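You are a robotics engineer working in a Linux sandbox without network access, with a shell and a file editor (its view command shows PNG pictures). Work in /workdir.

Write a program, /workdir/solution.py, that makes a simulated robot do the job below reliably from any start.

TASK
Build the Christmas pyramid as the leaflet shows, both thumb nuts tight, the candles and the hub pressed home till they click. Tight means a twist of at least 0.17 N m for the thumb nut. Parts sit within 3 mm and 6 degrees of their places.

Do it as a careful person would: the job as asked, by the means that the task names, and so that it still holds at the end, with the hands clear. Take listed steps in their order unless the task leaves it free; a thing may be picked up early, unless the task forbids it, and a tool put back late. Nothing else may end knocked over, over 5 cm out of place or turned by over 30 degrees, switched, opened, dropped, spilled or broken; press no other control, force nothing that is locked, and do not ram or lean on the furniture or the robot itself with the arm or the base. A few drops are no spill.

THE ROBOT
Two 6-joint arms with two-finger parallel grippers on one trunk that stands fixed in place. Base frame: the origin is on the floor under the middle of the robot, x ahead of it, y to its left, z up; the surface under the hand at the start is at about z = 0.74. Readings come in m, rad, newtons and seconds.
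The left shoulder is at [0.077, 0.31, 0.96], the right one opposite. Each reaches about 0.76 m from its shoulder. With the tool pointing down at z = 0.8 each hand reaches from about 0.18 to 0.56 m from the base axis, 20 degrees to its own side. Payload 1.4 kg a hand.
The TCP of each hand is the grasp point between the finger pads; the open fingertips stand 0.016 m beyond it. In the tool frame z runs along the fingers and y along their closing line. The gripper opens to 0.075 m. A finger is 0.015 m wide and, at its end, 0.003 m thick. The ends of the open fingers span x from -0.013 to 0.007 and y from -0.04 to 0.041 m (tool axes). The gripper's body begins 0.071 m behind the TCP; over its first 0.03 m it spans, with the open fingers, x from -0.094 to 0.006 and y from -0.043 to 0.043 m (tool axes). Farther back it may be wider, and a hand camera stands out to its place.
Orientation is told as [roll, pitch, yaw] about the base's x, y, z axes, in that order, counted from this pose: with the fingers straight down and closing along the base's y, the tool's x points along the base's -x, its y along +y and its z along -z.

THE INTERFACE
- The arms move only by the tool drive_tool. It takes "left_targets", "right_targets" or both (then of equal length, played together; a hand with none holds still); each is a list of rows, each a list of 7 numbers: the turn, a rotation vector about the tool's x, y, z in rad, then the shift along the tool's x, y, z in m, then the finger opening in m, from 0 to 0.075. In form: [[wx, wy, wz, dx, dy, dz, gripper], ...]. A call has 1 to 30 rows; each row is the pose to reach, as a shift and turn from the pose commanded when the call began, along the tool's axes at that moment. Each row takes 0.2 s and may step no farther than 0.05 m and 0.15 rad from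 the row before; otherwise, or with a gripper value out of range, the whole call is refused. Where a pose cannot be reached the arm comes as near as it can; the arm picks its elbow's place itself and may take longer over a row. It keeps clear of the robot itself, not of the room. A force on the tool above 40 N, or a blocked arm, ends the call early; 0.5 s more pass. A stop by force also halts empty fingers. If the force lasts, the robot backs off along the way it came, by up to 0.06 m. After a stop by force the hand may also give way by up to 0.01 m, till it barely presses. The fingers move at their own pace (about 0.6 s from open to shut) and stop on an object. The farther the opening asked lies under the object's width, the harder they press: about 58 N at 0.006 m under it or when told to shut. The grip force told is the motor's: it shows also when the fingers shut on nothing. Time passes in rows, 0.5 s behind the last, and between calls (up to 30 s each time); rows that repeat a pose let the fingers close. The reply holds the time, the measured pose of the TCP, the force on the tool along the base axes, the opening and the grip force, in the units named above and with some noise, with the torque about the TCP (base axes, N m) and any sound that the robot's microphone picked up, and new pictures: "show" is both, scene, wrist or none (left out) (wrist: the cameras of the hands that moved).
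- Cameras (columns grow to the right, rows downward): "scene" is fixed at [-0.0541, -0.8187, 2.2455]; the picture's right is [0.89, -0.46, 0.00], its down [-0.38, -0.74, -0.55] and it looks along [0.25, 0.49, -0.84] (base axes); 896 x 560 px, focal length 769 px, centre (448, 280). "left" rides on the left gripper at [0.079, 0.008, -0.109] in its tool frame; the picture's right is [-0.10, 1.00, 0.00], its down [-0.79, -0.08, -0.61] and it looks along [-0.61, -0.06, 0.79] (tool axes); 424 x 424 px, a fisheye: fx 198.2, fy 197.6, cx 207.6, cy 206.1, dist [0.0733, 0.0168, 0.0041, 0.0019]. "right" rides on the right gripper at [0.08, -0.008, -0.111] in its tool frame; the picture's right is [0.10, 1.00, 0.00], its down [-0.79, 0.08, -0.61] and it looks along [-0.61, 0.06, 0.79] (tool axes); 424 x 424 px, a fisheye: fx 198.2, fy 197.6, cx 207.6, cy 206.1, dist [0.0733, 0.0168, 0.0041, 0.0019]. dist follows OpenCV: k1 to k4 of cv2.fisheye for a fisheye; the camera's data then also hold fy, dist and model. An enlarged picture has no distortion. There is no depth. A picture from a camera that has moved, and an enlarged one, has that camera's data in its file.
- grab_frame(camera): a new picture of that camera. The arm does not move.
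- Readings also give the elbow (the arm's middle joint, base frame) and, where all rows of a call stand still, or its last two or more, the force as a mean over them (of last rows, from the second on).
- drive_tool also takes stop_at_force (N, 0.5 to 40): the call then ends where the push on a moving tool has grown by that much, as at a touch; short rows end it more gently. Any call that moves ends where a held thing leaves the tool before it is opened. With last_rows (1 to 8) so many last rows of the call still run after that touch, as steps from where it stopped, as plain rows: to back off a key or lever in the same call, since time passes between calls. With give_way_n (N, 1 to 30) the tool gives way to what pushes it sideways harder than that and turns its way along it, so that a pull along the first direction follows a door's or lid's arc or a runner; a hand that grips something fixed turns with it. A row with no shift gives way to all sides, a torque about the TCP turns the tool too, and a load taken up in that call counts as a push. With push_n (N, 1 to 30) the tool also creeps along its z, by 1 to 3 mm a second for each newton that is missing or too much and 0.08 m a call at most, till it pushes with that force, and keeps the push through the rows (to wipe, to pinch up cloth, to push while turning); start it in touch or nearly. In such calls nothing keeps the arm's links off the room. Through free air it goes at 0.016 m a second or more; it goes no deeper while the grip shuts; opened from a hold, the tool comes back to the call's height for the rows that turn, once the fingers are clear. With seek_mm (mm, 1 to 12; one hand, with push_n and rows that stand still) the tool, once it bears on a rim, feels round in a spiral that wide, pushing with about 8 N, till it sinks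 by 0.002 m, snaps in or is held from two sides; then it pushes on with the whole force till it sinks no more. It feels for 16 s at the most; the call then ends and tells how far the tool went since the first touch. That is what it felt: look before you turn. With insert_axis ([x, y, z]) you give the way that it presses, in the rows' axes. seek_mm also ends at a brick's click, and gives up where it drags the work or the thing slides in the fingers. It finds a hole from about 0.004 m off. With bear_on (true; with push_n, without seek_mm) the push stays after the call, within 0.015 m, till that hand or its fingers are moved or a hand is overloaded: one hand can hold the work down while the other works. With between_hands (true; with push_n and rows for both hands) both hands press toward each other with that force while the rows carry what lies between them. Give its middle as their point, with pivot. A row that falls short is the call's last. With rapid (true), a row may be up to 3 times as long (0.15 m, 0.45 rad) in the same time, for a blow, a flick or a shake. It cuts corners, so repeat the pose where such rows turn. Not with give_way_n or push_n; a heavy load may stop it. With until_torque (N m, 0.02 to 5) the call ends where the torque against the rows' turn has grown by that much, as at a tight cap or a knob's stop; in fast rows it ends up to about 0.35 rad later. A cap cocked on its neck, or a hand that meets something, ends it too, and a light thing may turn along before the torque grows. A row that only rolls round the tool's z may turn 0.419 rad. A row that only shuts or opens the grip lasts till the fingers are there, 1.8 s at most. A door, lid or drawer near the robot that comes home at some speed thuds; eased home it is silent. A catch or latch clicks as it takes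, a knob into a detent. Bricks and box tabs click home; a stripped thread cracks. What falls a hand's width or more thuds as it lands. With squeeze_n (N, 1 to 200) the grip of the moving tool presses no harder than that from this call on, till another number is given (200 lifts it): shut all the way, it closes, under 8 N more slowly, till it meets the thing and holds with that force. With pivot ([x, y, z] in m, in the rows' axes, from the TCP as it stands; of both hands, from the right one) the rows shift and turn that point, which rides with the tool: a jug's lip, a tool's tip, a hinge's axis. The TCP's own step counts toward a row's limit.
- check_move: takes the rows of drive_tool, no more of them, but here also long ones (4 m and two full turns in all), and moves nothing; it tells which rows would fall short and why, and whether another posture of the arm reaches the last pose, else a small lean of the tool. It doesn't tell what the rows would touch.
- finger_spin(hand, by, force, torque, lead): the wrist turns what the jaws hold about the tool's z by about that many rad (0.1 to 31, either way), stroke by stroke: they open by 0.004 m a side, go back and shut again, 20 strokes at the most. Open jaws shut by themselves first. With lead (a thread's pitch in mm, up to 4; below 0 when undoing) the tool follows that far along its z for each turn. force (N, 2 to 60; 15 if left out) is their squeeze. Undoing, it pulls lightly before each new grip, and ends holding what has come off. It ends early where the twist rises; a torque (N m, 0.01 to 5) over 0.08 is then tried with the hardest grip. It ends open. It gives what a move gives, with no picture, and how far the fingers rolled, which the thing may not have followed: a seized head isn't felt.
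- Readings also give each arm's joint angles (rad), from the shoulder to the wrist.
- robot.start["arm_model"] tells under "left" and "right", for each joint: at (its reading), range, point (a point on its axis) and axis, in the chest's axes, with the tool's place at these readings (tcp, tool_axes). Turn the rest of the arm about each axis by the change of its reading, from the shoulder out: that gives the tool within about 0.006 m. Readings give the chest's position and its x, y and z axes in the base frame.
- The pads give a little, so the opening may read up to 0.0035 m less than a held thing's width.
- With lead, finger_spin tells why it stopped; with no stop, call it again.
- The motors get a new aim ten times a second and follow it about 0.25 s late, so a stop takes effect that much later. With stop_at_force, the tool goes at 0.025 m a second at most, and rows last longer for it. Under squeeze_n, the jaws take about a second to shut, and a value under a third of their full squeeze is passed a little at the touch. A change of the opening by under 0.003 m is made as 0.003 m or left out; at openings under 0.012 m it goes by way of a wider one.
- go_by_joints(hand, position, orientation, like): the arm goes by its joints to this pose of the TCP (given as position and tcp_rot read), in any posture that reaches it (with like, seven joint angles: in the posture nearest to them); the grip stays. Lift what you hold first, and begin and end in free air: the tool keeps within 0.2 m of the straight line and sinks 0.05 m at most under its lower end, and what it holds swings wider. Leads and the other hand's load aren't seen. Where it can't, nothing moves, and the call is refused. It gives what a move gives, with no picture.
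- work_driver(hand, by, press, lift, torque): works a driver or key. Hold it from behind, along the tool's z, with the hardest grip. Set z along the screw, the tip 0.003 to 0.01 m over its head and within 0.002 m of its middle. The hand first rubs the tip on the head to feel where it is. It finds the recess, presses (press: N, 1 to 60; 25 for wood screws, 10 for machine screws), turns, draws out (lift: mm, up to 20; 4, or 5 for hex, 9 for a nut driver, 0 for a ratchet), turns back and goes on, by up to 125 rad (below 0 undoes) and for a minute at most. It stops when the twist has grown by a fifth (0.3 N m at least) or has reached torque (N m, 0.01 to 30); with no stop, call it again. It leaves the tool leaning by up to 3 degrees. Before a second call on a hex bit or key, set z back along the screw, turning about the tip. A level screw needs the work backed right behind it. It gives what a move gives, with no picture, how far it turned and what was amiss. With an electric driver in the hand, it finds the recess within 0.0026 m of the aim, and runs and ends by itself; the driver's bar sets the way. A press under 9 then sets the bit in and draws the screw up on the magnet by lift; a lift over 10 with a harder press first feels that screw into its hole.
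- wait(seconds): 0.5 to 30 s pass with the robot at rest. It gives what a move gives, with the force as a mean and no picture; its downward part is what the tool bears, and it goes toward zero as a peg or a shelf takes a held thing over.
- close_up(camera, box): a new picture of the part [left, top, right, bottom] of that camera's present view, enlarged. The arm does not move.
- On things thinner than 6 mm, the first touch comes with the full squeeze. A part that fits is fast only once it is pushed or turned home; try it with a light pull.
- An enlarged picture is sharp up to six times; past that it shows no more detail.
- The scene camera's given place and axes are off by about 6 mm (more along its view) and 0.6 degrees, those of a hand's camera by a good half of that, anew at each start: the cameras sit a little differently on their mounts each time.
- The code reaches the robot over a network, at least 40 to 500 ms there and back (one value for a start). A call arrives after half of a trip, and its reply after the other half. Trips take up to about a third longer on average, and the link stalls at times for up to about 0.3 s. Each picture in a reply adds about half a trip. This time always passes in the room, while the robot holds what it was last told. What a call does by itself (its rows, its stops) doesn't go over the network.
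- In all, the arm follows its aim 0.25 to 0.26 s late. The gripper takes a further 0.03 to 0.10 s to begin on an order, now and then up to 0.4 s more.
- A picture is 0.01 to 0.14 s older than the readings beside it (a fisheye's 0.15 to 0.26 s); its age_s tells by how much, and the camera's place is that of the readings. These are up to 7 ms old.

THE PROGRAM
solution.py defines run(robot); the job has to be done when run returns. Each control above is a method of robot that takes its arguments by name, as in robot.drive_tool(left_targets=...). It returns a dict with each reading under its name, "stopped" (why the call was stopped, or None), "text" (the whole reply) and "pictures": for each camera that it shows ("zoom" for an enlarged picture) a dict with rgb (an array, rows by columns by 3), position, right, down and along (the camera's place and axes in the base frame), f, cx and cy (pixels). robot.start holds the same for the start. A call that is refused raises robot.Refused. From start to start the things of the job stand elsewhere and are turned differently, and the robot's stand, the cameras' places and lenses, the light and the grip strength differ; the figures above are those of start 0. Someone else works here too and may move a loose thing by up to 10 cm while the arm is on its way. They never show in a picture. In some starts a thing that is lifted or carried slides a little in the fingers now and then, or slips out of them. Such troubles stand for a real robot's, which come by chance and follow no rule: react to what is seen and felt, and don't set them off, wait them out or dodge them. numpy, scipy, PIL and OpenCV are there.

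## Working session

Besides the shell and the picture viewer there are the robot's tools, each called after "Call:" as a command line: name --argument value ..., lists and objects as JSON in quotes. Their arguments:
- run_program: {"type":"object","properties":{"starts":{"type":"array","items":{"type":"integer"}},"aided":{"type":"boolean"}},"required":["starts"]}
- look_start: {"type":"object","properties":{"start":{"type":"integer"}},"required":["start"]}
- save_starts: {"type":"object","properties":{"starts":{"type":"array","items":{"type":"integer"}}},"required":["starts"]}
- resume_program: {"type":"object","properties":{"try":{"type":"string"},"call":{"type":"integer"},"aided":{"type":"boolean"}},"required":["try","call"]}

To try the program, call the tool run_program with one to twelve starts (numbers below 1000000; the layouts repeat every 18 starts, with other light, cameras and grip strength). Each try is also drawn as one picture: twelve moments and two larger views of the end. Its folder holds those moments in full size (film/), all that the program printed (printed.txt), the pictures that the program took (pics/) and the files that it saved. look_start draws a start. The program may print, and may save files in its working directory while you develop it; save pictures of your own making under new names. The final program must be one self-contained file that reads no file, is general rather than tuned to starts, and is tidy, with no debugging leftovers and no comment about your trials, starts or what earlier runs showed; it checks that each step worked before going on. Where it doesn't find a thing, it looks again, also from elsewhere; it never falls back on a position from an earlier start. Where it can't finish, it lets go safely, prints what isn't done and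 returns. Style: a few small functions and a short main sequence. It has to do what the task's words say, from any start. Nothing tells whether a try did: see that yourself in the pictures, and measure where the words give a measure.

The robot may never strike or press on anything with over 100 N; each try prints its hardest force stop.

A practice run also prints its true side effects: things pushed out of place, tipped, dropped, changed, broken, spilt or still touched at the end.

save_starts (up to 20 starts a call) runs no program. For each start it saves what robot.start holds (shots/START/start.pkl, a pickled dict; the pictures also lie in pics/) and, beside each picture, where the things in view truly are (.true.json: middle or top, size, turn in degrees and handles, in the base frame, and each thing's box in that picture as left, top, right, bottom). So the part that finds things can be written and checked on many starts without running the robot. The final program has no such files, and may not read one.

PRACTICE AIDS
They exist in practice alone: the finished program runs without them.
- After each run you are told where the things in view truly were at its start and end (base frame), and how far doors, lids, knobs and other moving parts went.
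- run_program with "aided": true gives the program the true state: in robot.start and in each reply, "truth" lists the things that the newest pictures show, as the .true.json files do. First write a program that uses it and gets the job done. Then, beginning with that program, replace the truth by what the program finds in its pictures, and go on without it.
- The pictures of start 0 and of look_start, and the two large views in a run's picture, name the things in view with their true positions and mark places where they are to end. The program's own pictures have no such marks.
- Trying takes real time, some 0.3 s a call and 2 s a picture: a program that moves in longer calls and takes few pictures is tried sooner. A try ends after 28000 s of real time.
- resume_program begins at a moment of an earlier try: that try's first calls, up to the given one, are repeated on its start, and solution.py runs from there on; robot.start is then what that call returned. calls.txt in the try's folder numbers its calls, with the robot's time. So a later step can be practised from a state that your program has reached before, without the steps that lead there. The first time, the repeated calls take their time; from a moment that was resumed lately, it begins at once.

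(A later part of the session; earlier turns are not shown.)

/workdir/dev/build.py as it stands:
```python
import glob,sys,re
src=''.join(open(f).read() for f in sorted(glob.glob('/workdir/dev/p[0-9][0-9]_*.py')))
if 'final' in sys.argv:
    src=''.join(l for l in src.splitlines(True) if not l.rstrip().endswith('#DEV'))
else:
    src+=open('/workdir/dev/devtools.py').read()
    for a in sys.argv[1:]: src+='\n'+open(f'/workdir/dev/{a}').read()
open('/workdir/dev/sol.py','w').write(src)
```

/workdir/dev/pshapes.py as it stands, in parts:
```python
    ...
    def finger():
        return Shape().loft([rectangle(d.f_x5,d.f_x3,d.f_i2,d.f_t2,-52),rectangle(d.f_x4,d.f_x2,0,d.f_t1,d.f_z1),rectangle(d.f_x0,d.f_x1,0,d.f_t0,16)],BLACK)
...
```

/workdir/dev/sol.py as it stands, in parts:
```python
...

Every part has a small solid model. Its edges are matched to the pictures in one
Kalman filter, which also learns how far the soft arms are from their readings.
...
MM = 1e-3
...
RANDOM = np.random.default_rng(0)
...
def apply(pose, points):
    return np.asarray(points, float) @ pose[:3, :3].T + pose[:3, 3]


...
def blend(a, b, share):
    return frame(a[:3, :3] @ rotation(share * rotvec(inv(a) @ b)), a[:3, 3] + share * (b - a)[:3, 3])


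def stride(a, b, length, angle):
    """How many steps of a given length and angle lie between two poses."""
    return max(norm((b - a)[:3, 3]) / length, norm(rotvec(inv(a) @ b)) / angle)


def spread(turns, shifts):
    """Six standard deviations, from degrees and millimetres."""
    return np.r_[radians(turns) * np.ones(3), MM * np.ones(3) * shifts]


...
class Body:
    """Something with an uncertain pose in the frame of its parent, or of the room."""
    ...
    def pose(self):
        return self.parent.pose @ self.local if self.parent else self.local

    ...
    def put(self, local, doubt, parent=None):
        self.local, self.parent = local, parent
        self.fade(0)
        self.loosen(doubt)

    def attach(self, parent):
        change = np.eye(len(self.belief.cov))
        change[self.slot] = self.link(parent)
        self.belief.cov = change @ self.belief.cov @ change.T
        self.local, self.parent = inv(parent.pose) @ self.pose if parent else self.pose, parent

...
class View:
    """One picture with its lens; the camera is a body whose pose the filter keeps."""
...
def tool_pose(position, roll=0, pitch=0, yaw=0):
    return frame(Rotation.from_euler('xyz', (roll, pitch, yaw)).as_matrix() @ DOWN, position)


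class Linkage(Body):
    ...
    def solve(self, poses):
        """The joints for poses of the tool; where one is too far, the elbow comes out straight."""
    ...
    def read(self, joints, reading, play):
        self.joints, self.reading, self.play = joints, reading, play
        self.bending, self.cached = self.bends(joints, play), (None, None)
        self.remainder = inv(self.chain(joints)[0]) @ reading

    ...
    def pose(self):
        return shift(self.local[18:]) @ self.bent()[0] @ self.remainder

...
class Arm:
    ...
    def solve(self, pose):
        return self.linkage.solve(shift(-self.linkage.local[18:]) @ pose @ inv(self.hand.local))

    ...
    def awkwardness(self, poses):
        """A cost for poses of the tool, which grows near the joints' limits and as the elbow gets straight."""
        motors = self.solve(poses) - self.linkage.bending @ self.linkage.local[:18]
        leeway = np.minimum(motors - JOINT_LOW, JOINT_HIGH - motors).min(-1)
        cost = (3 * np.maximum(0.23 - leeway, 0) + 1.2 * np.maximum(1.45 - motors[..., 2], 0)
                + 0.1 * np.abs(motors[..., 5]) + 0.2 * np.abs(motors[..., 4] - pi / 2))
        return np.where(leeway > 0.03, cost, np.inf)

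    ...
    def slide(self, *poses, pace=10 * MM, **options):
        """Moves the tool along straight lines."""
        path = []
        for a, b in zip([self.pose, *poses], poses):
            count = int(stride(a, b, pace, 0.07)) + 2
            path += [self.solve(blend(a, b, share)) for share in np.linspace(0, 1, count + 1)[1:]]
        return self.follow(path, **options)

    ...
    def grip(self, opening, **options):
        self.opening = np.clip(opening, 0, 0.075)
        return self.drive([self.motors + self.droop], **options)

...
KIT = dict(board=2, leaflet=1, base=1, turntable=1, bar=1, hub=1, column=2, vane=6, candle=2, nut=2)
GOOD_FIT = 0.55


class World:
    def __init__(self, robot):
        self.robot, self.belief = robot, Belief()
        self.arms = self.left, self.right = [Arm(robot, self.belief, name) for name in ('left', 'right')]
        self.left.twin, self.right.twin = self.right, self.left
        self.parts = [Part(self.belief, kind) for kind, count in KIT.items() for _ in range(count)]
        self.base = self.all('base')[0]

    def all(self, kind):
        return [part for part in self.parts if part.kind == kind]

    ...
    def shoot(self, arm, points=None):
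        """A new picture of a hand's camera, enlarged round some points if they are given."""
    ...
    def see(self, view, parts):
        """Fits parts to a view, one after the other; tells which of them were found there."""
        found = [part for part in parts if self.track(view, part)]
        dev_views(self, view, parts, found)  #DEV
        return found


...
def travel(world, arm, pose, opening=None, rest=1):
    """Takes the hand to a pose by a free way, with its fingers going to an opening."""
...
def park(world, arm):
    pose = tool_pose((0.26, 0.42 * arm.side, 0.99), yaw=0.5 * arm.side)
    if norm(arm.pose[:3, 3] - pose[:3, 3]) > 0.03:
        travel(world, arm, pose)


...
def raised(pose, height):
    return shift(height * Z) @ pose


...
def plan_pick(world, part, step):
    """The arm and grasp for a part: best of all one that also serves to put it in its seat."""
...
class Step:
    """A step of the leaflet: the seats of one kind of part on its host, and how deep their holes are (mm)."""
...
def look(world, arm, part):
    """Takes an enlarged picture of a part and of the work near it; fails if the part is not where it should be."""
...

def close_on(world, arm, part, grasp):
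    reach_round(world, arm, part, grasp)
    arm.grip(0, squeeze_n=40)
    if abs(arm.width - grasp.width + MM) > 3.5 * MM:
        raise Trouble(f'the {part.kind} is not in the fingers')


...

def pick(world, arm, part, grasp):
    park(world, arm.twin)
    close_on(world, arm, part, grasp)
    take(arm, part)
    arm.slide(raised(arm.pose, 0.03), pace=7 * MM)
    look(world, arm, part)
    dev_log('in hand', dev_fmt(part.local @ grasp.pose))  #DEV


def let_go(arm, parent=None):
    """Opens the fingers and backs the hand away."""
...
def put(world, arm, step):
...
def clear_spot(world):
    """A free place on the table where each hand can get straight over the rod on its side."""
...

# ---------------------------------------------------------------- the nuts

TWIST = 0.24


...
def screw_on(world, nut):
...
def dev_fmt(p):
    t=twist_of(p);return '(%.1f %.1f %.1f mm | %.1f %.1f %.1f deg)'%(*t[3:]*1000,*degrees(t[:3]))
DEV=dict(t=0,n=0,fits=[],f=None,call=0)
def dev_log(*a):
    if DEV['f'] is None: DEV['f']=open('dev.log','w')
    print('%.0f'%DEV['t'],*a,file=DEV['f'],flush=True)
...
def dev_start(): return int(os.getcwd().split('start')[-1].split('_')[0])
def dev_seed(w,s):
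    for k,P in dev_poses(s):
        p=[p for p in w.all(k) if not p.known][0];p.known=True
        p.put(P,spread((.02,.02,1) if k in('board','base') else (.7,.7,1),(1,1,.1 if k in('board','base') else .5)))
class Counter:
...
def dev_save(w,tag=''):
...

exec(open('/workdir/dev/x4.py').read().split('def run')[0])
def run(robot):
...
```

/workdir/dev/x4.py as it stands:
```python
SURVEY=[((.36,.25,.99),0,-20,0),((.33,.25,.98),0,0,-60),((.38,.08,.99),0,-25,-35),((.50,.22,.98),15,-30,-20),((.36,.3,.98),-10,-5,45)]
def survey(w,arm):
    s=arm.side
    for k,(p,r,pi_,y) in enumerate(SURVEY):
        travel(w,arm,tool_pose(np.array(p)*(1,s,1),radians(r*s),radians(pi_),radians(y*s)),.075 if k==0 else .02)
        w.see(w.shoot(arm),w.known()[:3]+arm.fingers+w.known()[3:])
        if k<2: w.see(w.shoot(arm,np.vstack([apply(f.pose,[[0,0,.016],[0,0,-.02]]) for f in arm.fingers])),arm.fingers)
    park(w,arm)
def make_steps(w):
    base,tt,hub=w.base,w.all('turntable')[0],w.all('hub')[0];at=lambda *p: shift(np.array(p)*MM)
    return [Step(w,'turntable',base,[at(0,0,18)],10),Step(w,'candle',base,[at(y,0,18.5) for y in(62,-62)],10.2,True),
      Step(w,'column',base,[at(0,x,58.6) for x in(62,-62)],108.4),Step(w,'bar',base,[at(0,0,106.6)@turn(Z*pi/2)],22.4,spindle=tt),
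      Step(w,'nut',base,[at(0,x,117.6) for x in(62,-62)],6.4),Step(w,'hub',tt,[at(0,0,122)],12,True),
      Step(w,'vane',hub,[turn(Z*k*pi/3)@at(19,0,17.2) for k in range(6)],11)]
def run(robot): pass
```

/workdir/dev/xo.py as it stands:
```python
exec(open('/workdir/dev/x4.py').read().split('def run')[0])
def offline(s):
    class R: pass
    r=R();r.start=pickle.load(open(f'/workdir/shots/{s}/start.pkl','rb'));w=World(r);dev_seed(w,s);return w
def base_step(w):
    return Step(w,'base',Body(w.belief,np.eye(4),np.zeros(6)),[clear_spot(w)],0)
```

```bash
cd /workdir/dev
python3 - <<'EOF'
import re
s=open('p07_world.py').read()
s=s.replace("""        self.base = self.all('base')[0]
""","""        self.base = self.all('base')[0]
        self.table, *self.eyes = [Body(self.belief, np.eye(4), np.zeros(6)) for _ in range(1 + 2 * len(SURVEY))]
""")
s=s.replace("""GOOD_FIT = 0.55
""","""GOOD_FIT = 0.55

# Where the left hand looks from, the right one opposite: x, y, z, and roll, pitch, yaw in degrees.
SURVEY = np.array([[0.30, 0.27, 0.99, 0, 0, 0], [0.38, 0.22, 0.98, 0, -5, 65], [0.44, 0.26, 0.99, 0, -12, 0],
                   [0.52, 0.26, 0.98, 10, -10, -75], [0.42, 0.06, 0.98, 0, -10, -20], [0.33, 0.25, 0.98, 0, 0, -70]])
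TILES = [78, 56, 208, 186], [208, 56, 338, 186]
""")
open('p07_world.py','w').write(s)
s=open('p10_work.py').read()
s=s.replace("""

# ---------------------------------------------------------------- the nuts
""","""

def bring_base(world):
    \"\"\"Slides the base by a candle cup to where both hands can work on it.\"\"\"
    base, spot = world.base, clear_spot(world)
    for _ in range(3):
        if stride(base.pose, spot, 0.012, 0.12) > 1:
            arm, grasp = plan_pick(world, base, Step(world, 'base', world.table, [spot], 0))
            close_on(world, arm, base, grasp)
            way = np.array([blend(base.pose, spot, share) for share in (0, 0.25, 0.5, 0.75, 1)])
            arm.slide(*raised(way @ inv(base.pose) @ arm.pose, MM), pace=8 * MM, free=False)
            base.put(spot, spread((0.05, 0.05, 8), (6, 6, 0.1)))
            let_go(arm)
            look(world, arm, base)
            dev_log('BASE', dev_fmt(inv(spot) @ base.pose), base.pose[:3, 3] * 1000)  #DEV
    base.fitted = True


# ---------------------------------------------------------------- the nuts
""")
s=s.replace("""def pick(world, arm, part, grasp):
    park(world, arm.twin)
    close_on""","""def pick(world, arm, part, grasp):
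    close_on""")
s=s.replace("""def close_on(world, arm, part, grasp):
    reach_round""","""def close_on(world, arm, part, grasp):
    park(world, arm.twin)
    reach_round""")
open('p10_work.py','w').write(s)
s=open('x4.py').read().replace('SURVEY','OLD_SURVEY').replace('def survey','def old_survey')
open('x4.py','w').write(s)
EOF
cat > p08_finder.py <<'EOF'


# ---------------------------------------------------------------- finding things

def find_fingers(world, arm):
    """Learns how the camera sits on the hand."""
    for opening in (0.075, 0.02):
        arm.grip(opening)
        tips = np.vstack([apply(finger.pose, [0.016 * Z, -0.02 * Z]) for finger in arm.fingers])
        world.see(world.shoot(arm), arm.fingers)
        world.see(world.shoot(arm, tips), arm.fingers)


def survey(world, stray):
    """Pictures from all round. Each camera's pose stays in the filter, to be improved by what is found."""
    views, eyes = [], iter(world.eyes)
    for arm in world.arms:
        park(world, arm.twin)
        for place in (SURVEY + stray * RANDOM.uniform(-1, 1, 6) * (0.02, 0.04, 0, 6, 6, 12)):
            place = place * (1, arm.side, 1, arm.side, 1, arm.side)
            travel(world, arm, tool_pose(place[:3], *radians(place[3:])), 0.02, rest=2)
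            eye = next(eyes)
            eye.put(np.eye(4), np.zeros(6), arm.camera)
            eye.attach(None)
            pictures = [world.robot.grab_frame(camera=arm.name)['pictures'][arm.name]]
            pictures += [world.robot.close_up(camera=arm.name, box=box)['pictures']['zoom'] for box in TILES]
            views += [View(picture, eye, arm.white) for picture in pictures]
    return views
EOF
cat > x8.py <<'EOF'
exec(open('/workdir/dev/x4.py').read().split('def run')[0])
class Recorder(Counter):
    def __getattr__(s,k):
        g=Counter.__getattr__(s,k)
        def h(**a):
            r=g(**a);s.__dict__.setdefault('log',[]).append((k,a,r));return r
        return h
def do(w,step,part):
    arm,grasp=plan_pick(w,part,step);pick(w,arm,part,grasp);put(w,arm,step)
def run(robot):
    s=dev_start();t0=time.time()
    if s not in(3,10):
        rb=Recorder(robot);w=World(rb)
        for arm in w.arms: park(w,arm);find_fingers(w,arm)
        survey(w,0);pickle.dump((robot.start,rb.log),open('replies.pkl','wb'));print('real',time.time()-t0);return
    w=World(Counter(robot));dev_seed(w,s)
    for arm in w.arms: park(w,arm)
    for arm in w.arms: old_survey(w,arm)
    dev_save(w,'survey');bring_base(w);dev_save(w,'base')
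    for step in make_steps(w):
        for part in sorted(step.parts,key=lambda p:norm(p.middle-w.base.middle)):
            do(w,step,part);dev_save(w,step.kind)
            if step.kind=='nut': screw_on(w,part);dev_save(w,'tight')
            dev_log('REAL %.0f'%(time.time()-t0),time.process_time())
    for arm in w.arms: park(w,arm)
EOF
export PYTHONPATH=$PYTHONPATH:/workdir/dev; python3 build.py x8.py && cp sol.py ../solution.py
cat > /tmp/t.py <<'EOF'
exec(open('/workdir/dev/sol.py').read())
exec(open('/workdir/dev/xo.py').read())
w=offline(3)
for p in SURVEY:
    P=tool_pose(p[:3],*radians(p[3:]));print(p,w.left.awkwardness(P),w.left.solve(P),(P@w.left.camera.local)[:3,3])
EOF
cd /tmp; python3 t.py
```

```text
[0.3  0.27 0.99 0.   0.   0.  ] 0.164650936709351 [0.1  0.05 1.73 1.36 1.57 0.1 ] [0.22 0.28 1.1 ]
[ 0.38  0.22  0.98  0.   -5.   65.  ] 0.23290443019617843 [0.16 0.24 1.54 1.33 1.65 1.29] [0.33 0.14 1.08]
[  0.44   0.26   0.99   0.   -12.     0.  ] 0.2336843383499875 [0.1  0.41 1.27 1.25 1.59 0.1 ] [0.34 0.27 1.08]
[  0.52   0.26   0.98  10.   -10.   -75.  ] 0.6945981411787419 [ 0.14  0.63  0.99  1.29  1.48 -1.14] [0.48 0.35 1.07]
[  0.42   0.06   0.98   0.   -10.   -20.  ] 1.0534229911680364 [0.58 0.7  0.86 1.41 1.61 0.23] [0.33 0.1  1.08]
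[  0.33   0.25   0.98   0.     0.   -70.  ] 0.13882673574242205 [ 0.31  0.1   1.72  1.32  1.57 -0.91] [0.31 0.33 1.09]
```

```bash
cd /workdir/dev; sed -i 's/\[0.52, 0.26, 0.98, 10, -10, -75\], \[0.42, 0.06, 0.98, 0, -10, -20\]/[0.50, 0.26, 0.98, 10, -12, -75], [0.39, 0.08, 0.98, 0, -12, -20]/' p07_world.py; export PYTHONPATH=$PYTHONPATH:/workdir/dev; python3 build.py x8.py && cp sol.py ../solution.py; (while true; do free -m | sed -n 2p; uptime; sleep 20; done > /tmp/mem.log 2>&1 &)
```

```text
(no output)
```

Call:
run_program --starts '[3,10,0,1,2,4,5,6,7]'

```text
start 3: the program crashed; ended at 913 s after 521 calls; force stops 0; side effects: none; picture: runs/030_start3/film.png
truly, at the start (base frame, m): pyramid base middle [0.418, 0.012, 0.802], turned -91.0 degrees; turntable middle [0.535, 0.305, 0.813], turned -90.0 degrees; column middle [0.497, 0.2, 0.789], turned -90.0 degrees; column middle [0.563, 0.2, 0.789], turned -90.0 degrees; cross bar middle [0.331, 0.363, 0.761], turned -76.0 degrees; vane middle [0.338, -0.137, 0.762], turned -112.0 degrees; vane middle [0.334, -0.273, 0.762], turned -96.0 degrees; vane middle [0.412, -0.178, 0.762], turned -96.0 degrees; vane middle [0.402, -0.28, 0.762], turned -96.0 degrees; vane middle [0.48, -0.185, 0.762], turned -96.0 degrees; vane middle [0.47, -0.287, 0.762], turned -96.0 degrees; thumb nut middle [0.541, -0.148, 0.768], turned -141.0 degrees; battery candle middle [0.425, 0.3, 0.776], turned -90.0 degrees; thumb nut middle [0.586, -0.209, 0.768], turned -104.0 degrees; battery candle middle [0.425, 0.22, 0.776], turned -90.0 degrees; vane hub middle [0.573, -0.314, 0.781], turned -110.0 degrees
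truly, at the end (base frame, m): pyramid base middle [0.406, -0.067, 0.802], turned -174.0 degrees; turntable middle [0.405, -0.067, 0.825], turned 141.0 degrees; column middle [0.467, -0.06, 0.799], turned 178.0 degrees; column middle [0.344, -0.073, 0.799], turned 178.0 degrees; cross bar middle [0.406, -0.067, 0.847], turned -173.0 degrees; vane middle [0.301, -0.242, 0.762], turned -55.0 degrees; vane middle [0.332, -0.375, 0.762], turned -80.0 degrees; vane middle [0.382, -0.263, 0.762], turned -80.0 degrees; vane middle [0.399, -0.363, 0.762], turned -80.0 degrees; vane middle [0.449, -0.251, 0.762], turned -81.0 degrees; vane middle [0.465, -0.352, 0.762], turned -80.0 degrees; thumb nut middle [0.344, -0.074, 0.864], turned -46.0 degrees; battery candle middle [0.412, -0.129, 0.791], turned 157.0 degrees; thumb nut middle [0.557, -0.246, 0.768], turned -89.0 degrees; battery candle middle [0.399, -0.005, 0.791], turned 67.0 degrees; vane hub middle [0.573, -0.35, 0.781], turned -94.0 degrees
Traceback (most recent call last):
  File "solution.py", line 1472, in run
    if step.kind=='nut': screw_on(w,part);dev_save(w,'tight')
                         ~~~~~~~~^^^^^^^^
  File "solution.py", line 1360, in screw_on
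    tighten(world, arm, nut)
    ~~~~~~~^^^^^^^^^^^^^^^^^
  File "solution.py", line 1350, in tighten
    raise Trouble('the nut does not get tight')
<run_path>.Trouble: the nut does not get tight

start 10: the program crashed; ended at 1019 s after 590 calls; force stops 0; side effects: pyramid vane1 is still touched; picture: runs/030_start10/film.png
truly, at the start (base frame, m): pyramid base middle [0.403, 0.032, 0.802], turned -3.0 degrees; turntable middle [0.531, 0.304, 0.813], turned -92.0 degrees; column middle [0.49, 0.2, 0.789], turned -92.0 degrees; column middle [0.556, 0.199, 0.789], turned -92.0 degrees; cross bar middle [0.332, 0.231, 0.761], turned -108.0 degrees; vane middle [0.355, -0.153, 0.762], turned -90.0 degrees; vane middle [0.364, -0.275, 0.762], turned -89.0 degrees; vane middle [0.43, -0.171, 0.762], turned -89.0 degrees; vane middle [0.432, -0.273, 0.762], turned -89.0 degrees; vane middle [0.497, -0.169, 0.762], turned -89.0 degrees; vane middle [0.5, -0.271, 0.762], turned -89.0 degrees; thumb nut middle [0.587, -0.117, 0.768], turned -67.0 degrees; battery candle middle [0.421, 0.302, 0.776], turned -92.0 degrees; thumb nut middle [0.596, -0.17, 0.768], turned -53.0 degrees; battery candle middle [0.419, 0.222, 0.776], turned -92.0 degrees; vane hub middle [0.574, -0.313, 0.781], turned -144.0 degrees
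truly, at the end (base frame, m): pyramid base middle [0.367, 0.02, 0.802], turned -102.0 degrees; turntable middle [0.367, 0.021, 0.825], turned -147.0 degrees; column middle [0.38, 0.081, 0.799], turned -124.0 degrees; column middle [0.355, -0.04, 0.799], turned -142.0 degrees; cross bar middle [0.367, 0.021, 0.847], turned -101.0 degrees; vane middle [0.31, 0.001, 0.903], turned -161.0 degrees; vane middle [0.364, -0.274, 0.794], turned -88.0 degrees; vane middle [0.355, -0.039, 0.903], turned -101.0 degrees; vane middle [0.432, -0.273, 0.762], turned -88.0 degrees; vane middle [0.322, 0.061, 0.903], turned 139.0 degrees; vane middle [0.5, -0.271, 0.762], turned -88.0 degrees; thumb nut middle [0.355, -0.04, 0.864], turned 87.0 degrees; battery candle middle [0.428, 0.008, 0.791], turned -132.0 degrees; thumb nut middle [0.38, 0.081, 0.864], turned 143.0 degrees; battery candle middle [0.306, 0.033, 0.791], turned 139.0 degrees; parts board middle [0.468, -0.22, 0.748], turned -88.0 degrees
Traceback (most recent call last):
  File "solution.py", line 1471, in run
    do(w,step,part);dev_save(w,step.kind)
    ~~^^^^^^^^^^^^^
  File "solution.py", line 1458, in do
    arm,grasp=plan_pick(w,part,step);pick(w,arm,part,grasp);put(w,arm,step)
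                                                            ~~~^^^^^^^^^^^^
  File "solution.py", line 1247, in put
    raise Trouble(f'the {part.kind} cannot be put in its place as it is held')
<run_path>.Trouble: the vane cannot be put in its place as it is held

start 0: the program ran to its end; ended at 74 s after 65 calls; force stops 0; side effects: none; picture: runs/030_start0/film.png
truly, at the start (base frame, m): pyramid base middle [0.41, 0.026, 0.802], turned -72.0 degrees; turntable middle [0.487, 0.307, 0.813], turned -88.0 degrees; column middle [0.452, 0.201, 0.789], turned -88.0 degrees; column middle [0.518, 0.203, 0.789], turned -88.0 degrees; cross bar middle [0.34, 0.38, 0.757], turned 150.0 degrees; vane middle [0.312, -0.223, 0.762], turned -84.0 degrees; vane middle [0.323, -0.325, 0.762], turned -84.0 degrees; vane middle [0.38, -0.216, 0.762], turned -84.0 degrees; vane middle [0.39, -0.318, 0.762], turned -84.0 degrees; vane middle [0.474, -0.17, 0.762], turned -99.0 degrees; vane middle [0.458, -0.311, 0.762], turned -84.0 degrees; thumb nut middle [0.54, -0.233, 0.768], turned -49.0 degrees; battery candle middle [0.378, 0.299, 0.776], turned -88.0 degrees; thumb nut middle [0.62, -0.136, 0.752], turned 39.0 degrees; battery candle middle [0.38, 0.219, 0.776], turned -88.0 degrees; vane hub middle [0.528, -0.309, 0.781], turned -84.0 degrees
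truly, at the end (base frame, m): pyramid base middle [0.41, 0.026, 0.802], turned -72.0 degrees; turntable middle [0.487, 0.307, 0.813], turned -88.0 degrees; column middle [0.452, 0.201, 0.789], turned -88.0 degrees; column middle [0.518, 0.203, 0.789], turned -88.0 degrees; cross bar middle [0.34, 0.38, 0.757], turned 150.0 degrees; vane middle [0.312, -0.223, 0.762], turned -84.0 degrees; vane middle [0.323, -0.325, 0.762], turned -84.0 degrees; vane middle [0.38, -0.216, 0.762], turned -84.0 degrees; vane middle [0.39, -0.318, 0.762], turned -84.0 degrees; vane middle [0.474, -0.17, 0.762], turned -99.0 degrees; vane middle [0.458, -0.311, 0.762], turned -84.0 degrees; thumb nut middle [0.54, -0.233, 0.768], turned -49.0 degrees; battery candle middle [0.378, 0.299, 0.776], turned -88.0 degrees; thumb nut middle [0.62, -0.136, 0.752], turned 39.0 degrees; battery candle middle [0.38, 0.219, 0.776], turned -88.0 degrees; vane hub middle [0.528, -0.309, 0.781], turned -84.0 degrees
real 96.94276356697083

start 1: the program ran to its end; ended at 83 s after 65 calls; force stops 0; side effects: none; picture: runs/030_start1/film.png
truly, at the start (base frame, m): pyramid base middle [0.529, 0.034, 0.802], turned -25.0 degrees; turntable middle [0.55, 0.396, 0.806], turned -36.0 degrees; column middle [0.513, 0.199, 0.789], turned -91.0 degrees; column middle [0.579, 0.198, 0.789], turned -91.0 degrees; cross bar middle [0.355, 0.276, 0.761], turned -68.0 degrees; vane middle [0.349, -0.17, 0.762], turned -90.0 degrees; vane middle [0.607, -0.17, 0.75], turned 81.0 degrees; vane middle [0.417, -0.17, 0.762], turned -90.0 degrees; vane middle [0.417, -0.272, 0.762], turned -90.0 degrees; vane middle [0.476, -0.133, 0.762], turned -76.0 degrees; vane middle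 [0.485, -0.272, 0.762], turned -90.0 degrees; thumb nut middle [0.353, -0.261, 0.768], turned -106.0 degrees; battery candle middle [0.443, 0.301, 0.776], turned -91.0 degrees; thumb nut middle [0.547, -0.172, 0.768], turned -2.0 degrees; battery candle middle [0.441, 0.221, 0.776], turned -91.0 degrees; vane hub middle [0.583, -0.309, 0.781], turned -121.0 degrees
truly, at the end (base frame, m): pyramid base middle [0.529, 0.034, 0.802], turned -25.0 degrees; turntable middle [0.55, 0.396, 0.806], turned -36.0 degrees; column middle [0.513, 0.199, 0.789], turned -91.0 degrees; column middle [0.579, 0.198, 0.789], turned -91.0 degrees; cross bar middle [0.355, 0.276, 0.761], turned -68.0 degrees; vane middle [0.349, -0.17, 0.762], turned -90.0 degrees; vane middle [0.607, -0.17, 0.75], turned 81.0 degrees; vane middle [0.417, -0.17, 0.762], turned -90.0 degrees; vane middle [0.417, -0.272, 0.762], turned -90.0 degrees; vane middle [0.476, -0.133, 0.762], turned -76.0 degrees; vane middle [0.485, -0.272, 0.762], turned -90.0 degrees; thumb nut middle [0.353, -0.261, 0.768], turned -106.0 degrees; battery candle middle [0.443, 0.301, 0.776], turned -91.0 degrees; thumb nut middle [0.547, -0.172, 0.768], turned -2.0 degrees; battery candle middle [0.441, 0.221, 0.776], turned -91.0 degrees; vane hub middle [0.583, -0.309, 0.781], turned -121.0 degrees
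real 101.17277359962463

start 2: the program ran to its end; ended at 67 s after 65 calls; force stops 0; side effects: none; picture: runs/030_start2/film.png
truly, at the start (base frame, m): pyramid base middle [0.443, 0.043, 0.802], turned 10.0 degrees; turntable middle [0.467, 0.394, 0.807], turned 151.0 degrees; column middle [0.497, 0.2, 0.789], turned -90.0 degrees; column middle [0.563, 0.2, 0.789], turned -90.0 degrees; cross bar middle [0.331, 0.296, 0.761], turned 73.0 degrees; vane middle [0.318, -0.081, 0.751], turned -167.0 degrees; vane middle [0.349, -0.272, 0.762], turned -90.0 degrees; vane middle [0.417, -0.17, 0.762], turned -90.0 degrees; vane middle [0.417, -0.272, 0.762], turned -90.0 degrees; vane middle [0.485, -0.17, 0.762], turned -90.0 degrees; vane middle [0.485, -0.272, 0.762], turned -90.0 degrees; thumb nut middle [0.584, -0.035, 0.753], turned -2.0 degrees; battery candle middle [0.425, 0.3, 0.776], turned -90.0 degrees; thumb nut middle [0.591, -0.209, 0.768], turned -73.0 degrees; battery candle middle [0.425, 0.22, 0.776], turned -90.0 degrees; vane hub middle [0.612, -0.308, 0.775], turned 115.0 degrees
truly, at the end (base frame, m): pyramid base middle [0.443, 0.043, 0.802], turned 10.0 degrees; turntable middle [0.467, 0.394, 0.807], turned 151.0 degrees; column middle [0.497, 0.2, 0.789], turned -90.0 degrees; column middle [0.563, 0.2, 0.789], turned -90.0 degrees; cross bar middle [0.331, 0.296, 0.761], turned 73.0 degrees; vane middle [0.318, -0.081, 0.751], turned -167.0 degrees; vane middle [0.349, -0.272, 0.762], turned -90.0 degrees; vane middle [0.417, -0.17, 0.762], turned -90.0 degrees; vane middle [0.417, -0.272, 0.762], turned -90.0 degrees; vane middle [0.485, -0.17, 0.762], turned -90.0 degrees; vane middle [0.485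, -0.272, 0.762], turned -90.0 degrees; thumb nut middle [0.584, -0.035, 0.753], turned -2.0 degrees; battery candle middle [0.425, 0.3, 0.776], turned -90.0 degrees; thumb nut middle [0.591, -0.209, 0.768], turned -73.0 degrees; battery candle middle [0.425, 0.22, 0.776], turned -90.0 degrees; vane hub middle [0.612, -0.308, 0.775], turned 115.0 degrees
real 94.39740514755249

start 4: the program ran to its end; ended at 70 s after 65 calls; force stops 0; side effects: none; picture: runs/030_start4/film.png
truly, at the start (base frame, m): pyramid base middle [0.51, 0.023, 0.802], turned 84.0 degrees; turntable middle [0.495, 0.391, 0.807], turned -122.0 degrees; column middle [0.502, 0.198, 0.789], turned -86.0 degrees; column middle [0.568, 0.202, 0.789], turned -86.0 degrees; cross bar middle [0.335, 0.38, 0.745], turned 5.0 degrees; vane middle [0.332, -0.137, 0.762], turned -22.0 degrees; vane middle [0.35, -0.264, 0.762], turned -88.0 degrees; vane middle [0.415, -0.16, 0.762], turned -88.0 degrees; vane middle [0.418, -0.262, 0.762], turned -88.0 degrees; vane middle [0.483, -0.158, 0.762], turned -88.0 degrees; vane middle [0.486, -0.26, 0.762], turned -88.0 degrees; thumb nut middle [0.577, -0.169, 0.768], turned -175.0 degrees; battery candle middle [0.424, 0.293, 0.776], turned -86.0 degrees; thumb nut middle [0.534, -0.18, 0.768], turned 26.0 degrees; battery candle middle [0.429, 0.213, 0.776], turned -86.0 degrees; vane hub middle [0.582, -0.263, 0.781], turned -23.0 degrees
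truly, at the end (base frame, m): pyramid base middle [0.51, 0.023, 0.802], turned 84.0 degrees; turntable middle [0.495, 0.391, 0.807], turned -122.0 degrees; column middle [0.502, 0.198, 0.789], turned -86.0 degrees; column middle [0.568, 0.202, 0.789], turned -86.0 degrees; cross bar middle [0.335, 0.38, 0.745], turned 5.0 degrees; vane middle [0.332, -0.137, 0.762], turned -22.0 degrees; vane middle [0.35, -0.264, 0.762], turned -88.0 degrees; vane middle [0.415, -0.16, 0.762], turned -88.0 degrees; vane middle [0.418, -0.262, 0.762], turned -88.0 degrees; vane middle [0.483, -0.158, 0.762], turned -88.0 degrees; vane middle [0.486, -0.26, 0.762], turned -88.0 degrees; thumb nut middle [0.577, -0.169, 0.768], turned -175.0 degrees; battery candle middle [0.424, 0.293, 0.776], turned -86.0 degrees; thumb nut middle [0.534, -0.18, 0.768], turned 26.0 degrees; battery candle middle [0.429, 0.213, 0.776], turned -86.0 degrees; vane hub middle [0.582, -0.263, 0.781], turned -23.0 degrees
real 84.06998372077942

start 5: the program ran to its end; ended at 90 s after 65 calls; force stops 0; side effects: none; picture: runs/030_start5/film.png
truly, at the start (base frame, m): pyramid base middle [0.458, 0.014, 0.802], turned 159.0 degrees; turntable middle [0.531, 0.308, 0.813], turned -83.0 degrees; column middle [0.506, 0.199, 0.789], turned -83.0 degrees; column middle [0.571, 0.207, 0.789], turned -83.0 degrees; cross bar middle [0.333, 0.246, 0.761], turned 65.0 degrees; vane middle [0.356, -0.187, 0.762], turned -97.0 degrees; vane middle [0.344, -0.289, 0.762], turned -97.0 degrees; vane middle [0.423, -0.195, 0.762], turned -97.0 degrees; vane middle [0.411, -0.297, 0.762], turned -97.0 degrees; vane middle [0.491, -0.203, 0.762], turned -97.0 degrees; vane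 middle [0.479, -0.304, 0.762], turned -97.0 degrees; thumb nut middle [0.588, -0.216, 0.768], turned 27.0 degrees; battery candle middle [0.423, 0.29, 0.776], turned -83.0 degrees; thumb nut middle [0.533, -0.251, 0.768], turned -77.0 degrees; battery candle middle [0.432, 0.211, 0.776], turned -83.0 degrees; vane hub middle [0.604, -0.326, 0.775], turned 32.0 degrees
truly, at the end (base frame, m): pyramid base middle [0.458, 0.014, 0.802], turned 159.0 degrees; turntable middle [0.531, 0.308, 0.813], turned -83.0 degrees; column middle [0.506, 0.199, 0.789], turned -83.0 degrees; column middle [0.571, 0.207, 0.789], turned -83.0 degrees; cross bar middle [0.333, 0.246, 0.761], turned 65.0 degrees; vane middle [0.356, -0.187, 0.762], turned -97.0 degrees; vane middle [0.344, -0.289, 0.762], turned -97.0 degrees; vane middle [0.423, -0.195, 0.762], turned -97.0 degrees; vane middle [0.411, -0.297, 0.762], turned -97.0 degrees; vane middle [0.491, -0.203, 0.762], turned -97.0 degrees; vane middle [0.479, -0.304, 0.762], turned -97.0 degrees; thumb nut middle [0.588, -0.216, 0.768], turned 27.0 degrees; battery candle middle [0.423, 0.29, 0.776], turned -83.0 degrees; thumb nut middle [0.533, -0.251, 0.768], turned -77.0 degrees; battery candle middle [0.432, 0.211, 0.776], turned -83.0 degrees; vane hub middle [0.604, -0.326, 0.775], turned 32.0 degrees
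real 108.09759092330933

start 6: the program crashed; ended at 2 s after 2 calls; force stops 0; side effects: none; picture: runs/030_start6/film.png
truly, at the start (base frame, m): pyramid base middle [0.452, 0.12, 0.802], turned 150.0 degrees; turntable middle [0.573, 0.395, 0.813], turned -90.0 degrees; column middle [0.536, 0.29, 0.789], turned -90.0 degrees; column middle [0.602, 0.291, 0.789], turned -90.0 degrees; cross bar middle [0.391, 0.458, 0.76], turned 68.0 degrees; vane middle [0.397, -0.075, 0.762], turned -94.0 degrees; vane middle [0.39, -0.177, 0.762], turned -94.0 degrees; vane middle [0.465, -0.08, 0.762], turned -94.0 degrees; vane middle [0.458, -0.182, 0.762], turned -94.0 degrees; vane middle [0.533, -0.085, 0.762], turned -94.0 degrees; vane middle [0.525, -0.186, 0.762], turned -94.0 degrees; thumb nut middle [0.632, 0.004, 0.752], turned -37.0 degrees; battery candle middle [0.463, 0.39, 0.776], turned -90.0 degrees; thumb nut middle [0.672, -0.142, 0.752], turned 54.0 degrees; battery candle middle [0.464, 0.31, 0.776], turned -90.0 degrees; vane hub middle [0.652, -0.193, 0.775], turned -165.0 degrees
truly, at the end (base frame, m): pyramid base middle [0.452, 0.12, 0.802], turned 150.0 degrees; turntable middle [0.573, 0.395, 0.813], turned -90.0 degrees; column middle [0.536, 0.29, 0.789], turned -90.0 degrees; column middle [0.602, 0.291, 0.789], turned -90.0 degrees; cross bar middle [0.391, 0.458, 0.76], turned 68.0 degrees; vane middle [0.397, -0.075, 0.762], turned -94.0 degrees; vane middle [0.39, -0.177, 0.762], turned -94.0 degrees; vane middle [0.465, -0.08, 0.762], turned -94.0 degrees; vane middle [0.458, -0.182, 0.762], turned -94.0 degrees; vane middle [0.533, -0.085, 0.762], turned -94.0 degrees; vane middle [0.525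, -0.186, 0.762], turned -94.0 degrees; thumb nut middle [0.632, 0.004, 0.752], turned -37.0 degrees; battery candle middle [0.463, 0.39, 0.776], turned -90.0 degrees; thumb nut middle [0.672, -0.142, 0.752], turned 54.0 degrees; battery candle middle [0.464, 0.31, 0.776], turned -90.0 degrees; vane hub middle [0.652, -0.193, 0.775], turned -165.0 degrees
Traceback (most recent call last):
  File "solution.py", line 1463, in run
    for arm in w.arms: park(w,arm);find_fingers(w,arm)
                       ~~~~^^^^^^^
  File "solution.py", line 983, in park
    travel(world, arm, pose)
    ~~~~~~^^^^^^^^^^^^^^^^^^
  File "solution.py", line 977, in travel
    arm.sweep(corners, rest=rest)
    ~~~~~~~~~^^^^^^^^^^^^^^^^^^^^
  File "solution.py", line 831, in sweep
    return self.follow(np.transpose([np.interp(marks, rows, joint) for joint in fine.T]), **options)
           ~~~~~~~~~~~^^^^^^^^^^^^^^^^^^^^^^^^^^^^^^^^^^^^^^^^^^^^^^^^^^^^^^^^^^^^^^^^^^^^^^^^^^^^^^
  File "solution.py", line 799, in follow
    reply = self.drive([*aims, *aims[-1:].repeat(rest, 0)], motors[:-2], **options)
  File "solution.py", line 764, in drive
    reply = self.robot.drive_tool(**{self.name + '_targets': rows}, **options)
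  File "solution.py", line 1455, in h
    r=g(**a);s.__dict__.setdefault('log',[]).append((k,a,r));return r
  File "solution.py", line 1426, in g
    r=f(**a);DEV['call']+=1
Refused: 0.0751 is not a number from 0 to 0.075

start 7: the program ran to its end; ended at 67 s after 65 calls; force stops 0; side effects: none; picture: runs/030_start7/film.png
truly, at the start (base frame, m): pyramid base middle [0.49, 0.033, 0.802], turned 96.0 degrees; turntable middle [0.59, 0.304, 0.813], turned -88.0 degrees; column middle [0.555, 0.198, 0.789], turned -88.0 degrees; column middle [0.621, 0.2, 0.789], turned -88.0 degrees; cross bar middle [0.408, 0.253, 0.761], turned -88.0 degrees; vane middle [0.379, -0.15, 0.762], turned -83.0 degrees; vane middle [0.368, -0.28, 0.754], turned -17.0 degrees; vane middle [0.467, -0.17, 0.762], turned -90.0 degrees; vane middle [0.467, -0.272, 0.762], turned -90.0 degrees; vane middle [0.535, -0.17, 0.762], turned -90.0 degrees; vane middle [0.535, -0.272, 0.762], turned -90.0 degrees; thumb nut middle [0.602, -0.051, 0.752], turned 180.0 degrees; battery candle middle [0.48, 0.295, 0.776], turned -88.0 degrees; thumb nut middle [0.565, -0.381, 0.753], turned 118.0 degrees; battery candle middle [0.483, 0.215, 0.776], turned -88.0 degrees; vane hub middle [0.641, -0.197, 0.781], turned -28.0 degrees
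truly, at the end (base frame, m): pyramid base middle [0.49, 0.033, 0.802], turned 96.0 degrees; turntable middle [0.59, 0.304, 0.813], turned -88.0 degrees; column middle [0.555, 0.198, 0.789], turned -88.0 degrees; column middle [0.621, 0.2, 0.789], turned -88.0 degrees; cross bar middle [0.408, 0.253, 0.761], turned -88.0 degrees; vane middle [0.379, -0.15, 0.762], turned -83.0 degrees; vane middle [0.368, -0.28, 0.754], turned -17.0 degrees; vane middle [0.467, -0.17, 0.762], turned -90.0 degrees; vane middle [0.467, -0.272, 0.762], turned -90.0 degrees; vane middle [0.535, -0.17, 0.762], turned -90.0 degrees; vane middle [0.535, -0.272, 0.762], turned -90.0 degrees; thumb nut middle [0.602, -0.051, 0.752], turned 180.0 degrees; battery candle middle [0.48, 0.295, 0.776], turned -88.0 degrees; thumb nut middle [0.565, -0.381, 0.753], turned 118.0 degrees; battery candle middle [0.483, 0.215, 0.776], turned -88.0 degrees; vane hub middle [0.641, -0.197, 0.781], turned -28.0 degrees
real 91.00410342216492
```

```bash
cd /workdir/runs; awk 'NR%12<3' /tmp/mem.log | head -24; grep -n "SAVED\|REAL\|BASE\|LEFT\|plan\|^[0-9]* put" 030_start3/dev.log | cut -c1-170; echo; grep -n "SAVED\|REAL\|BASE\|LEFT\|plan\|^[0-9]* put" 030_start10/dev.log | cut -c1-170
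```

```text
Mem:            3984         298        3644          13         263        3686
 15:23:07 up  3:13,  0 users,  load average: 0.01, 0.02, 0.00
 15:24:47 up  3:15,  0 users,  load average: 0.23, 0.08, 0.02
Mem:            3984        1248        2600          13         357        2736
 15:25:07 up  3:15,  0 users,  load average: 0.17, 0.07, 0.01
 15:26:47 up  3:17,  0 users,  load average: 0.10, 0.06, 0.01
Mem:            3984         530        3070          13         609        3453
 15:27:07 up  3:17,  0 users,  load average: 0.07, 0.06, 0.01
 15:28:47 up  3:19,  0 users,  load average: 0.21, 0.10, 0.02
Mem:            3984         527        3172          13         509        3457
 15:29:07 up  3:19,  0 users,  load average: 0.23, 0.11, 0.03
 15:30:47 up  3:21,  0 users,  load average: 0.11, 0.10, 0.03
Mem:            3984         523        3262          13         424        3461
 15:31:07 up  3:21,  0 users,  load average: 0.08, 0.10, 0.03
 15:32:47 up  3:23,  0 users,  load average: 0.01, 0.06, 0.02
Mem:            3984         523        3364          13         321        3461
 15:33:07 up  3:23,  0 users,  load average: 0.01, 0.06, 0.01
 15:34:47 up  3:25,  0 users,  load average: 0.00, 0.04, 0.00
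Mem:            3984         521        3443          13         245        3463
 15:35:07 up  3:25,  0 users,  load average: 0.00, 0.03, 0.00
 15:36:47 up  3:27,  0 users,  load average: 0.00, 0.02, 0.00
Mem:            3984         526        3455          13         227        3457
 15:37:07 up  3:27,  0 users,  load average: 0.00, 0.02, 0.00
 15:38:47 up  3:29,  0 users,  load average: 0.00, 0.01, 0.00
59:53 SAVED call 30 survey
60:53 plan base left 0.25 (-62.0 0.0 36.0 mm | 127.3 127.3 0.0 deg)
78:73 BASE (3.8 -5.3 0.0 mm | -0.0 0.0 -0.7 deg) [359.53  26.68 740.03]
79:73 SAVED call 40 base
80:73 plan turntable left 0.56 (-0.5 -0.9 83.7 mm | -76.4 132.3 20.5 deg)
96:88 put turntable 0.55 [-0.6   0.62 -0.5   0.72  0.7  -0.    0.35 -0.36 -0.86]
123:110 LEFT turntable (0.5 0.8 -0.1 mm | 0.8 -0.7 -0.3 deg) True False
124:110 SAVED call 61 turntable
125:110 REAL 131 9.979442088
126:110 plan candle left 0.14 (0.0 0.0 43.0 mm | 155.9 -90.0 0.0 deg)
142:123 put candle 0.07 [-0.01  1.    0.03  1.    0.01  0.01  0.01  0.03 -1.  ]
184:155 LEFT candle (0.6 -1.4 3.7 mm | 0.2 0.4 -0.3 deg) True True
185:155 SAVED call 91 candle
186:155 REAL 184 11.512804475
187:155 plan candle left 0.34 (-0.0 -1.3 42.8 mm | -119.3 119.3 15.7 deg)
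203:168 put candle 0.39 [-0.84  0.49 -0.24  0.51  0.86  0.01  0.21 -0.11 -0.97]
227:186 LEFT candle (0.0 0.7 -1.1 mm | -0.4 0.3 -0.1 deg) True True
228:186 SAVED call 112 candle
229:186 REAL 220 12.857175929
230:186 plan column left 0.45 (-0.3 -1.2 40.8 mm | -102.0 132.9 13.4 deg)
246:196 put column 0.26 [-0.83  0.49 -0.26  0.51  0.86  0.    0.23 -0.13 -0.97]
298:229 LEFT column (-0.7 -0.7 1.7 mm | -0.7 0.4 0.6 deg) True False
299:229 SAVED call 144 column
300:229 REAL 287 14.436140998
301:229 plan column left 0.72 (-0.6 -2.4 40.3 mm | -93.9 122.4 25.2 deg)
317:240 put column 0.59 [-0.75  0.45 -0.49  0.52  0.86 -0.01  0.41 -0.26 -0.87]
341:258 LEFT column (0.3 1.0 -0.7 mm | -2.4 0.9 -0.8 deg) True False
342:258 SAVED call 164 column
343:258 REAL 329 15.836429033
344:258 plan bar left 0.69 (-3.5 0.0 13.0 mm | 0.0 165.0 0.0 deg)
360:273 put bar 0.46 [ 0.    0.97 -0.26  1.   -0.   -0.   -0.01 -0.26 -0.97]
387:292 LEFT bar (-0.2 0.6 -0.3 mm | 0.1 0.6 0.0 deg) True False
388:292 SAVED call 185 bar
389:292 REAL 372 18.374486252
390:292 plan nut right 0.56 (4.8 -2.7 22.5 mm | -161.1 43.2 43.2 deg)
409:310 put nut 0.54 [-0.62 -0.6  -0.5  -0.7   0.72  0.    0.36  0.35 -0.87]
425:321 LEFT nut (1.1 -0.6 0.2 mm | -0.9 -0.8 -0.1 deg) True False
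426:321 SAVED call 202 nut

59:53 SAVED call 30 survey
60:53 plan base right 0.44 (-62.0 0.0 36.0 mm | 0.0 180.0 0.0 deg)
78:76 BASE (1.8 0.0 0.0 mm | 0.0 0.0 0.9 deg) [366.86  20.03 740.01]
79:76 SAVED call 40 base
80:76 plan turntable left 0.46 (-0.3 -0.4 83.9 mm | -83.3 144.3 11.0 deg)
99:96 put turntable 0.27 [-0.7   0.67 -0.25  0.69  0.72 -0.    0.18 -0.18 -0.97]
119:114 LEFT turntable (0.2 -0.2 0.5 mm | 0.2 -0.1 -0.3 deg) True False
120:114 SAVED call 59 turntable
121:114 REAL 136 10.887015776
122:114 plan candle left 0.13 (0.0 0.0 43.0 mm | 155.9 -90.0 0.0 deg)
138:126 put candle 0.07 [-0.01  1.    0.03  1.    0.01  0.    0.    0.03 -1.  ]
163:148 LEFT candle (0.5 -1.0 2.2 mm | -0.0 0.1 -0.2 deg) True True
164:148 SAVED call 81 candle
165:148 REAL 175 12.017287358
166:148 plan candle left 0.35 (-0.0 -1.3 42.8 mm | -119.3 119.3 15.7 deg)
182:162 put candle 0.39 [-0.85  0.48 -0.24  0.49  0.87  0.    0.21 -0.11 -0.97]
206:181 LEFT candle (0.0 0.7 -0.7 mm | 0.2 0.2 -0.1 deg) True True
207:181 SAVED call 102 candle
208:181 REAL 211 13.537974037
209:181 plan column left 0.28 (-0.3 -1.2 40.8 mm | -102.0 132.9 13.4 deg)
225:192 put column 0.27 [-0.69  0.68 -0.25  0.7   0.72  0.01  0.19 -0.17 -0.97]
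249:209 LEFT column (-0.5 -0.8 1.3 mm | -0.7 0.4 0.0 deg) True False
250:209 SAVED call 122 column
251:209 REAL 252 14.572842104
252:209 plan column left 0.64 (-0.6 -2.4 40.3 mm | -93.9 122.4 25.2 deg)
268:220 put column 0.64 [-0.45  0.76 -0.48  0.86  0.51 -0.01  0.23 -0.42 -0.88]
302:244 LEFT column (0.5 -0.0 0.4 mm | -0.6 0.3 0.4 deg) True False
303:244 SAVED call 147 column
304:244 REAL 302 15.934828681
305:244 plan bar left 0.86 (-3.9 0.0 14.5 mm | 0.0 165.0 0.0 deg)
321:257 put bar 0.63 [-0.01  0.96 -0.26  1.    0.01 -0.   -0.   -0.26 -0.96]
348:276 LEFT bar (-0.5 -0.0 -0.0 mm | -0.2 0.6 -0.1 deg) True False
349:276 SAVED call 168 bar
350:276 REAL 343 18.053773193
351:276 plan nut right 0.88 (-0.0 -5.5 22.5 mm | -110.4 110.4 29.6 deg)
370:295 put nut 0.54 [-0.61 -0.61 -0.5  -0.71  0.71  0.    0.35  0.36 -0.86]
386:307 LEFT nut (0.3 -0.8 0.3 mm | -1.0 0.4 -0.2 deg) True False
387:307 SAVED call 185 nut
710:577 SAVED call 333 tight
711:577 REAL 923 24.194939704
712:577 plan nut right 0.82 (-2.8 -4.8 22.5 mm | -76.4 132.3 20.5 deg)
731:595 put nut 0.53 [-0.52 -0.68 -0.51 -0.79  0.61  0.    0.31  0.4  -0.86]
750:609 LEFT nut (-0.8 -1.2 0.9 mm | -0.6 0.3 0.2 deg) True False
751:609 SAVED call 352 nut
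1073:871 SAVED call 499 tight
1074:871 REAL 1416 29.325445834
1075:871 plan hub right 1.69 (2.5 -1.4 19.6 mm | -168.8 45.2 22.2 deg)
1094:889 put hub 1.16 [-0.65 -0.71 -0.27 -0.74  0.68 -0.    0.18  0.2  -0.96]
1118:908 LEFT hub (-0.4 0.4 -0.3 mm | 0.1 0.3 0.1 deg) True True
1119:908 SAVED call 521 hub
1120:908 REAL 1476 31.727022144
1121:908 plan vane right 1.05 (15.2 -0.0 19.8 mm | -173.9 0.0 46.6 deg)
1137:920 put vane 0.84 [-0.83 -0.26 -0.49 -0.3   0.95  0.01  0.46  0.15 -0.87]
1157:934 LEFT vane (-1.5 0.1 0.7 mm | -0.5 2.8 0.9 deg) True False
1158:934 SAVED call 539 vane
1159:934 REAL 1520 33.482666957
1160:934 plan vane right 0.71 (11.6 -0.0 18.7 mm | -178.5 0.0 23.5 deg)
1176:947 put vane 0.52 [-0.21 -0.94 -0.26 -0.98  0.22 -0.    0.06  0.25 -0.97]
1203:964 LEFT vane (-1.0 0.2 1.3 mm | 0.3 2.2 0.1 deg) True False
1204:964 SAVED call 560 vane
1205:964 REAL 1573 35.095573409
1206:964 plan vane right 1.72 (9.0 0.0 19.0 mm | 0.0 180.0 0.0 deg)
1223:981 put vane 1.30 [ 0.75 -0.67 -0.01 -0.67 -0.75 -0.01 -0.01  0.01 -1.  ]
1247:1004 LEFT vane (-1.8 -0.1 1.1 mm | 0.1 2.6 -0.0 deg) True False
1248:1004 SAVED call 582 vane
1249:1004 REAL 1629 37.27316089
1250:1004 plan vane right 10.14 (9.0 0.0 19.0 mm | 180.0 -0.0 0.0 deg)
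```

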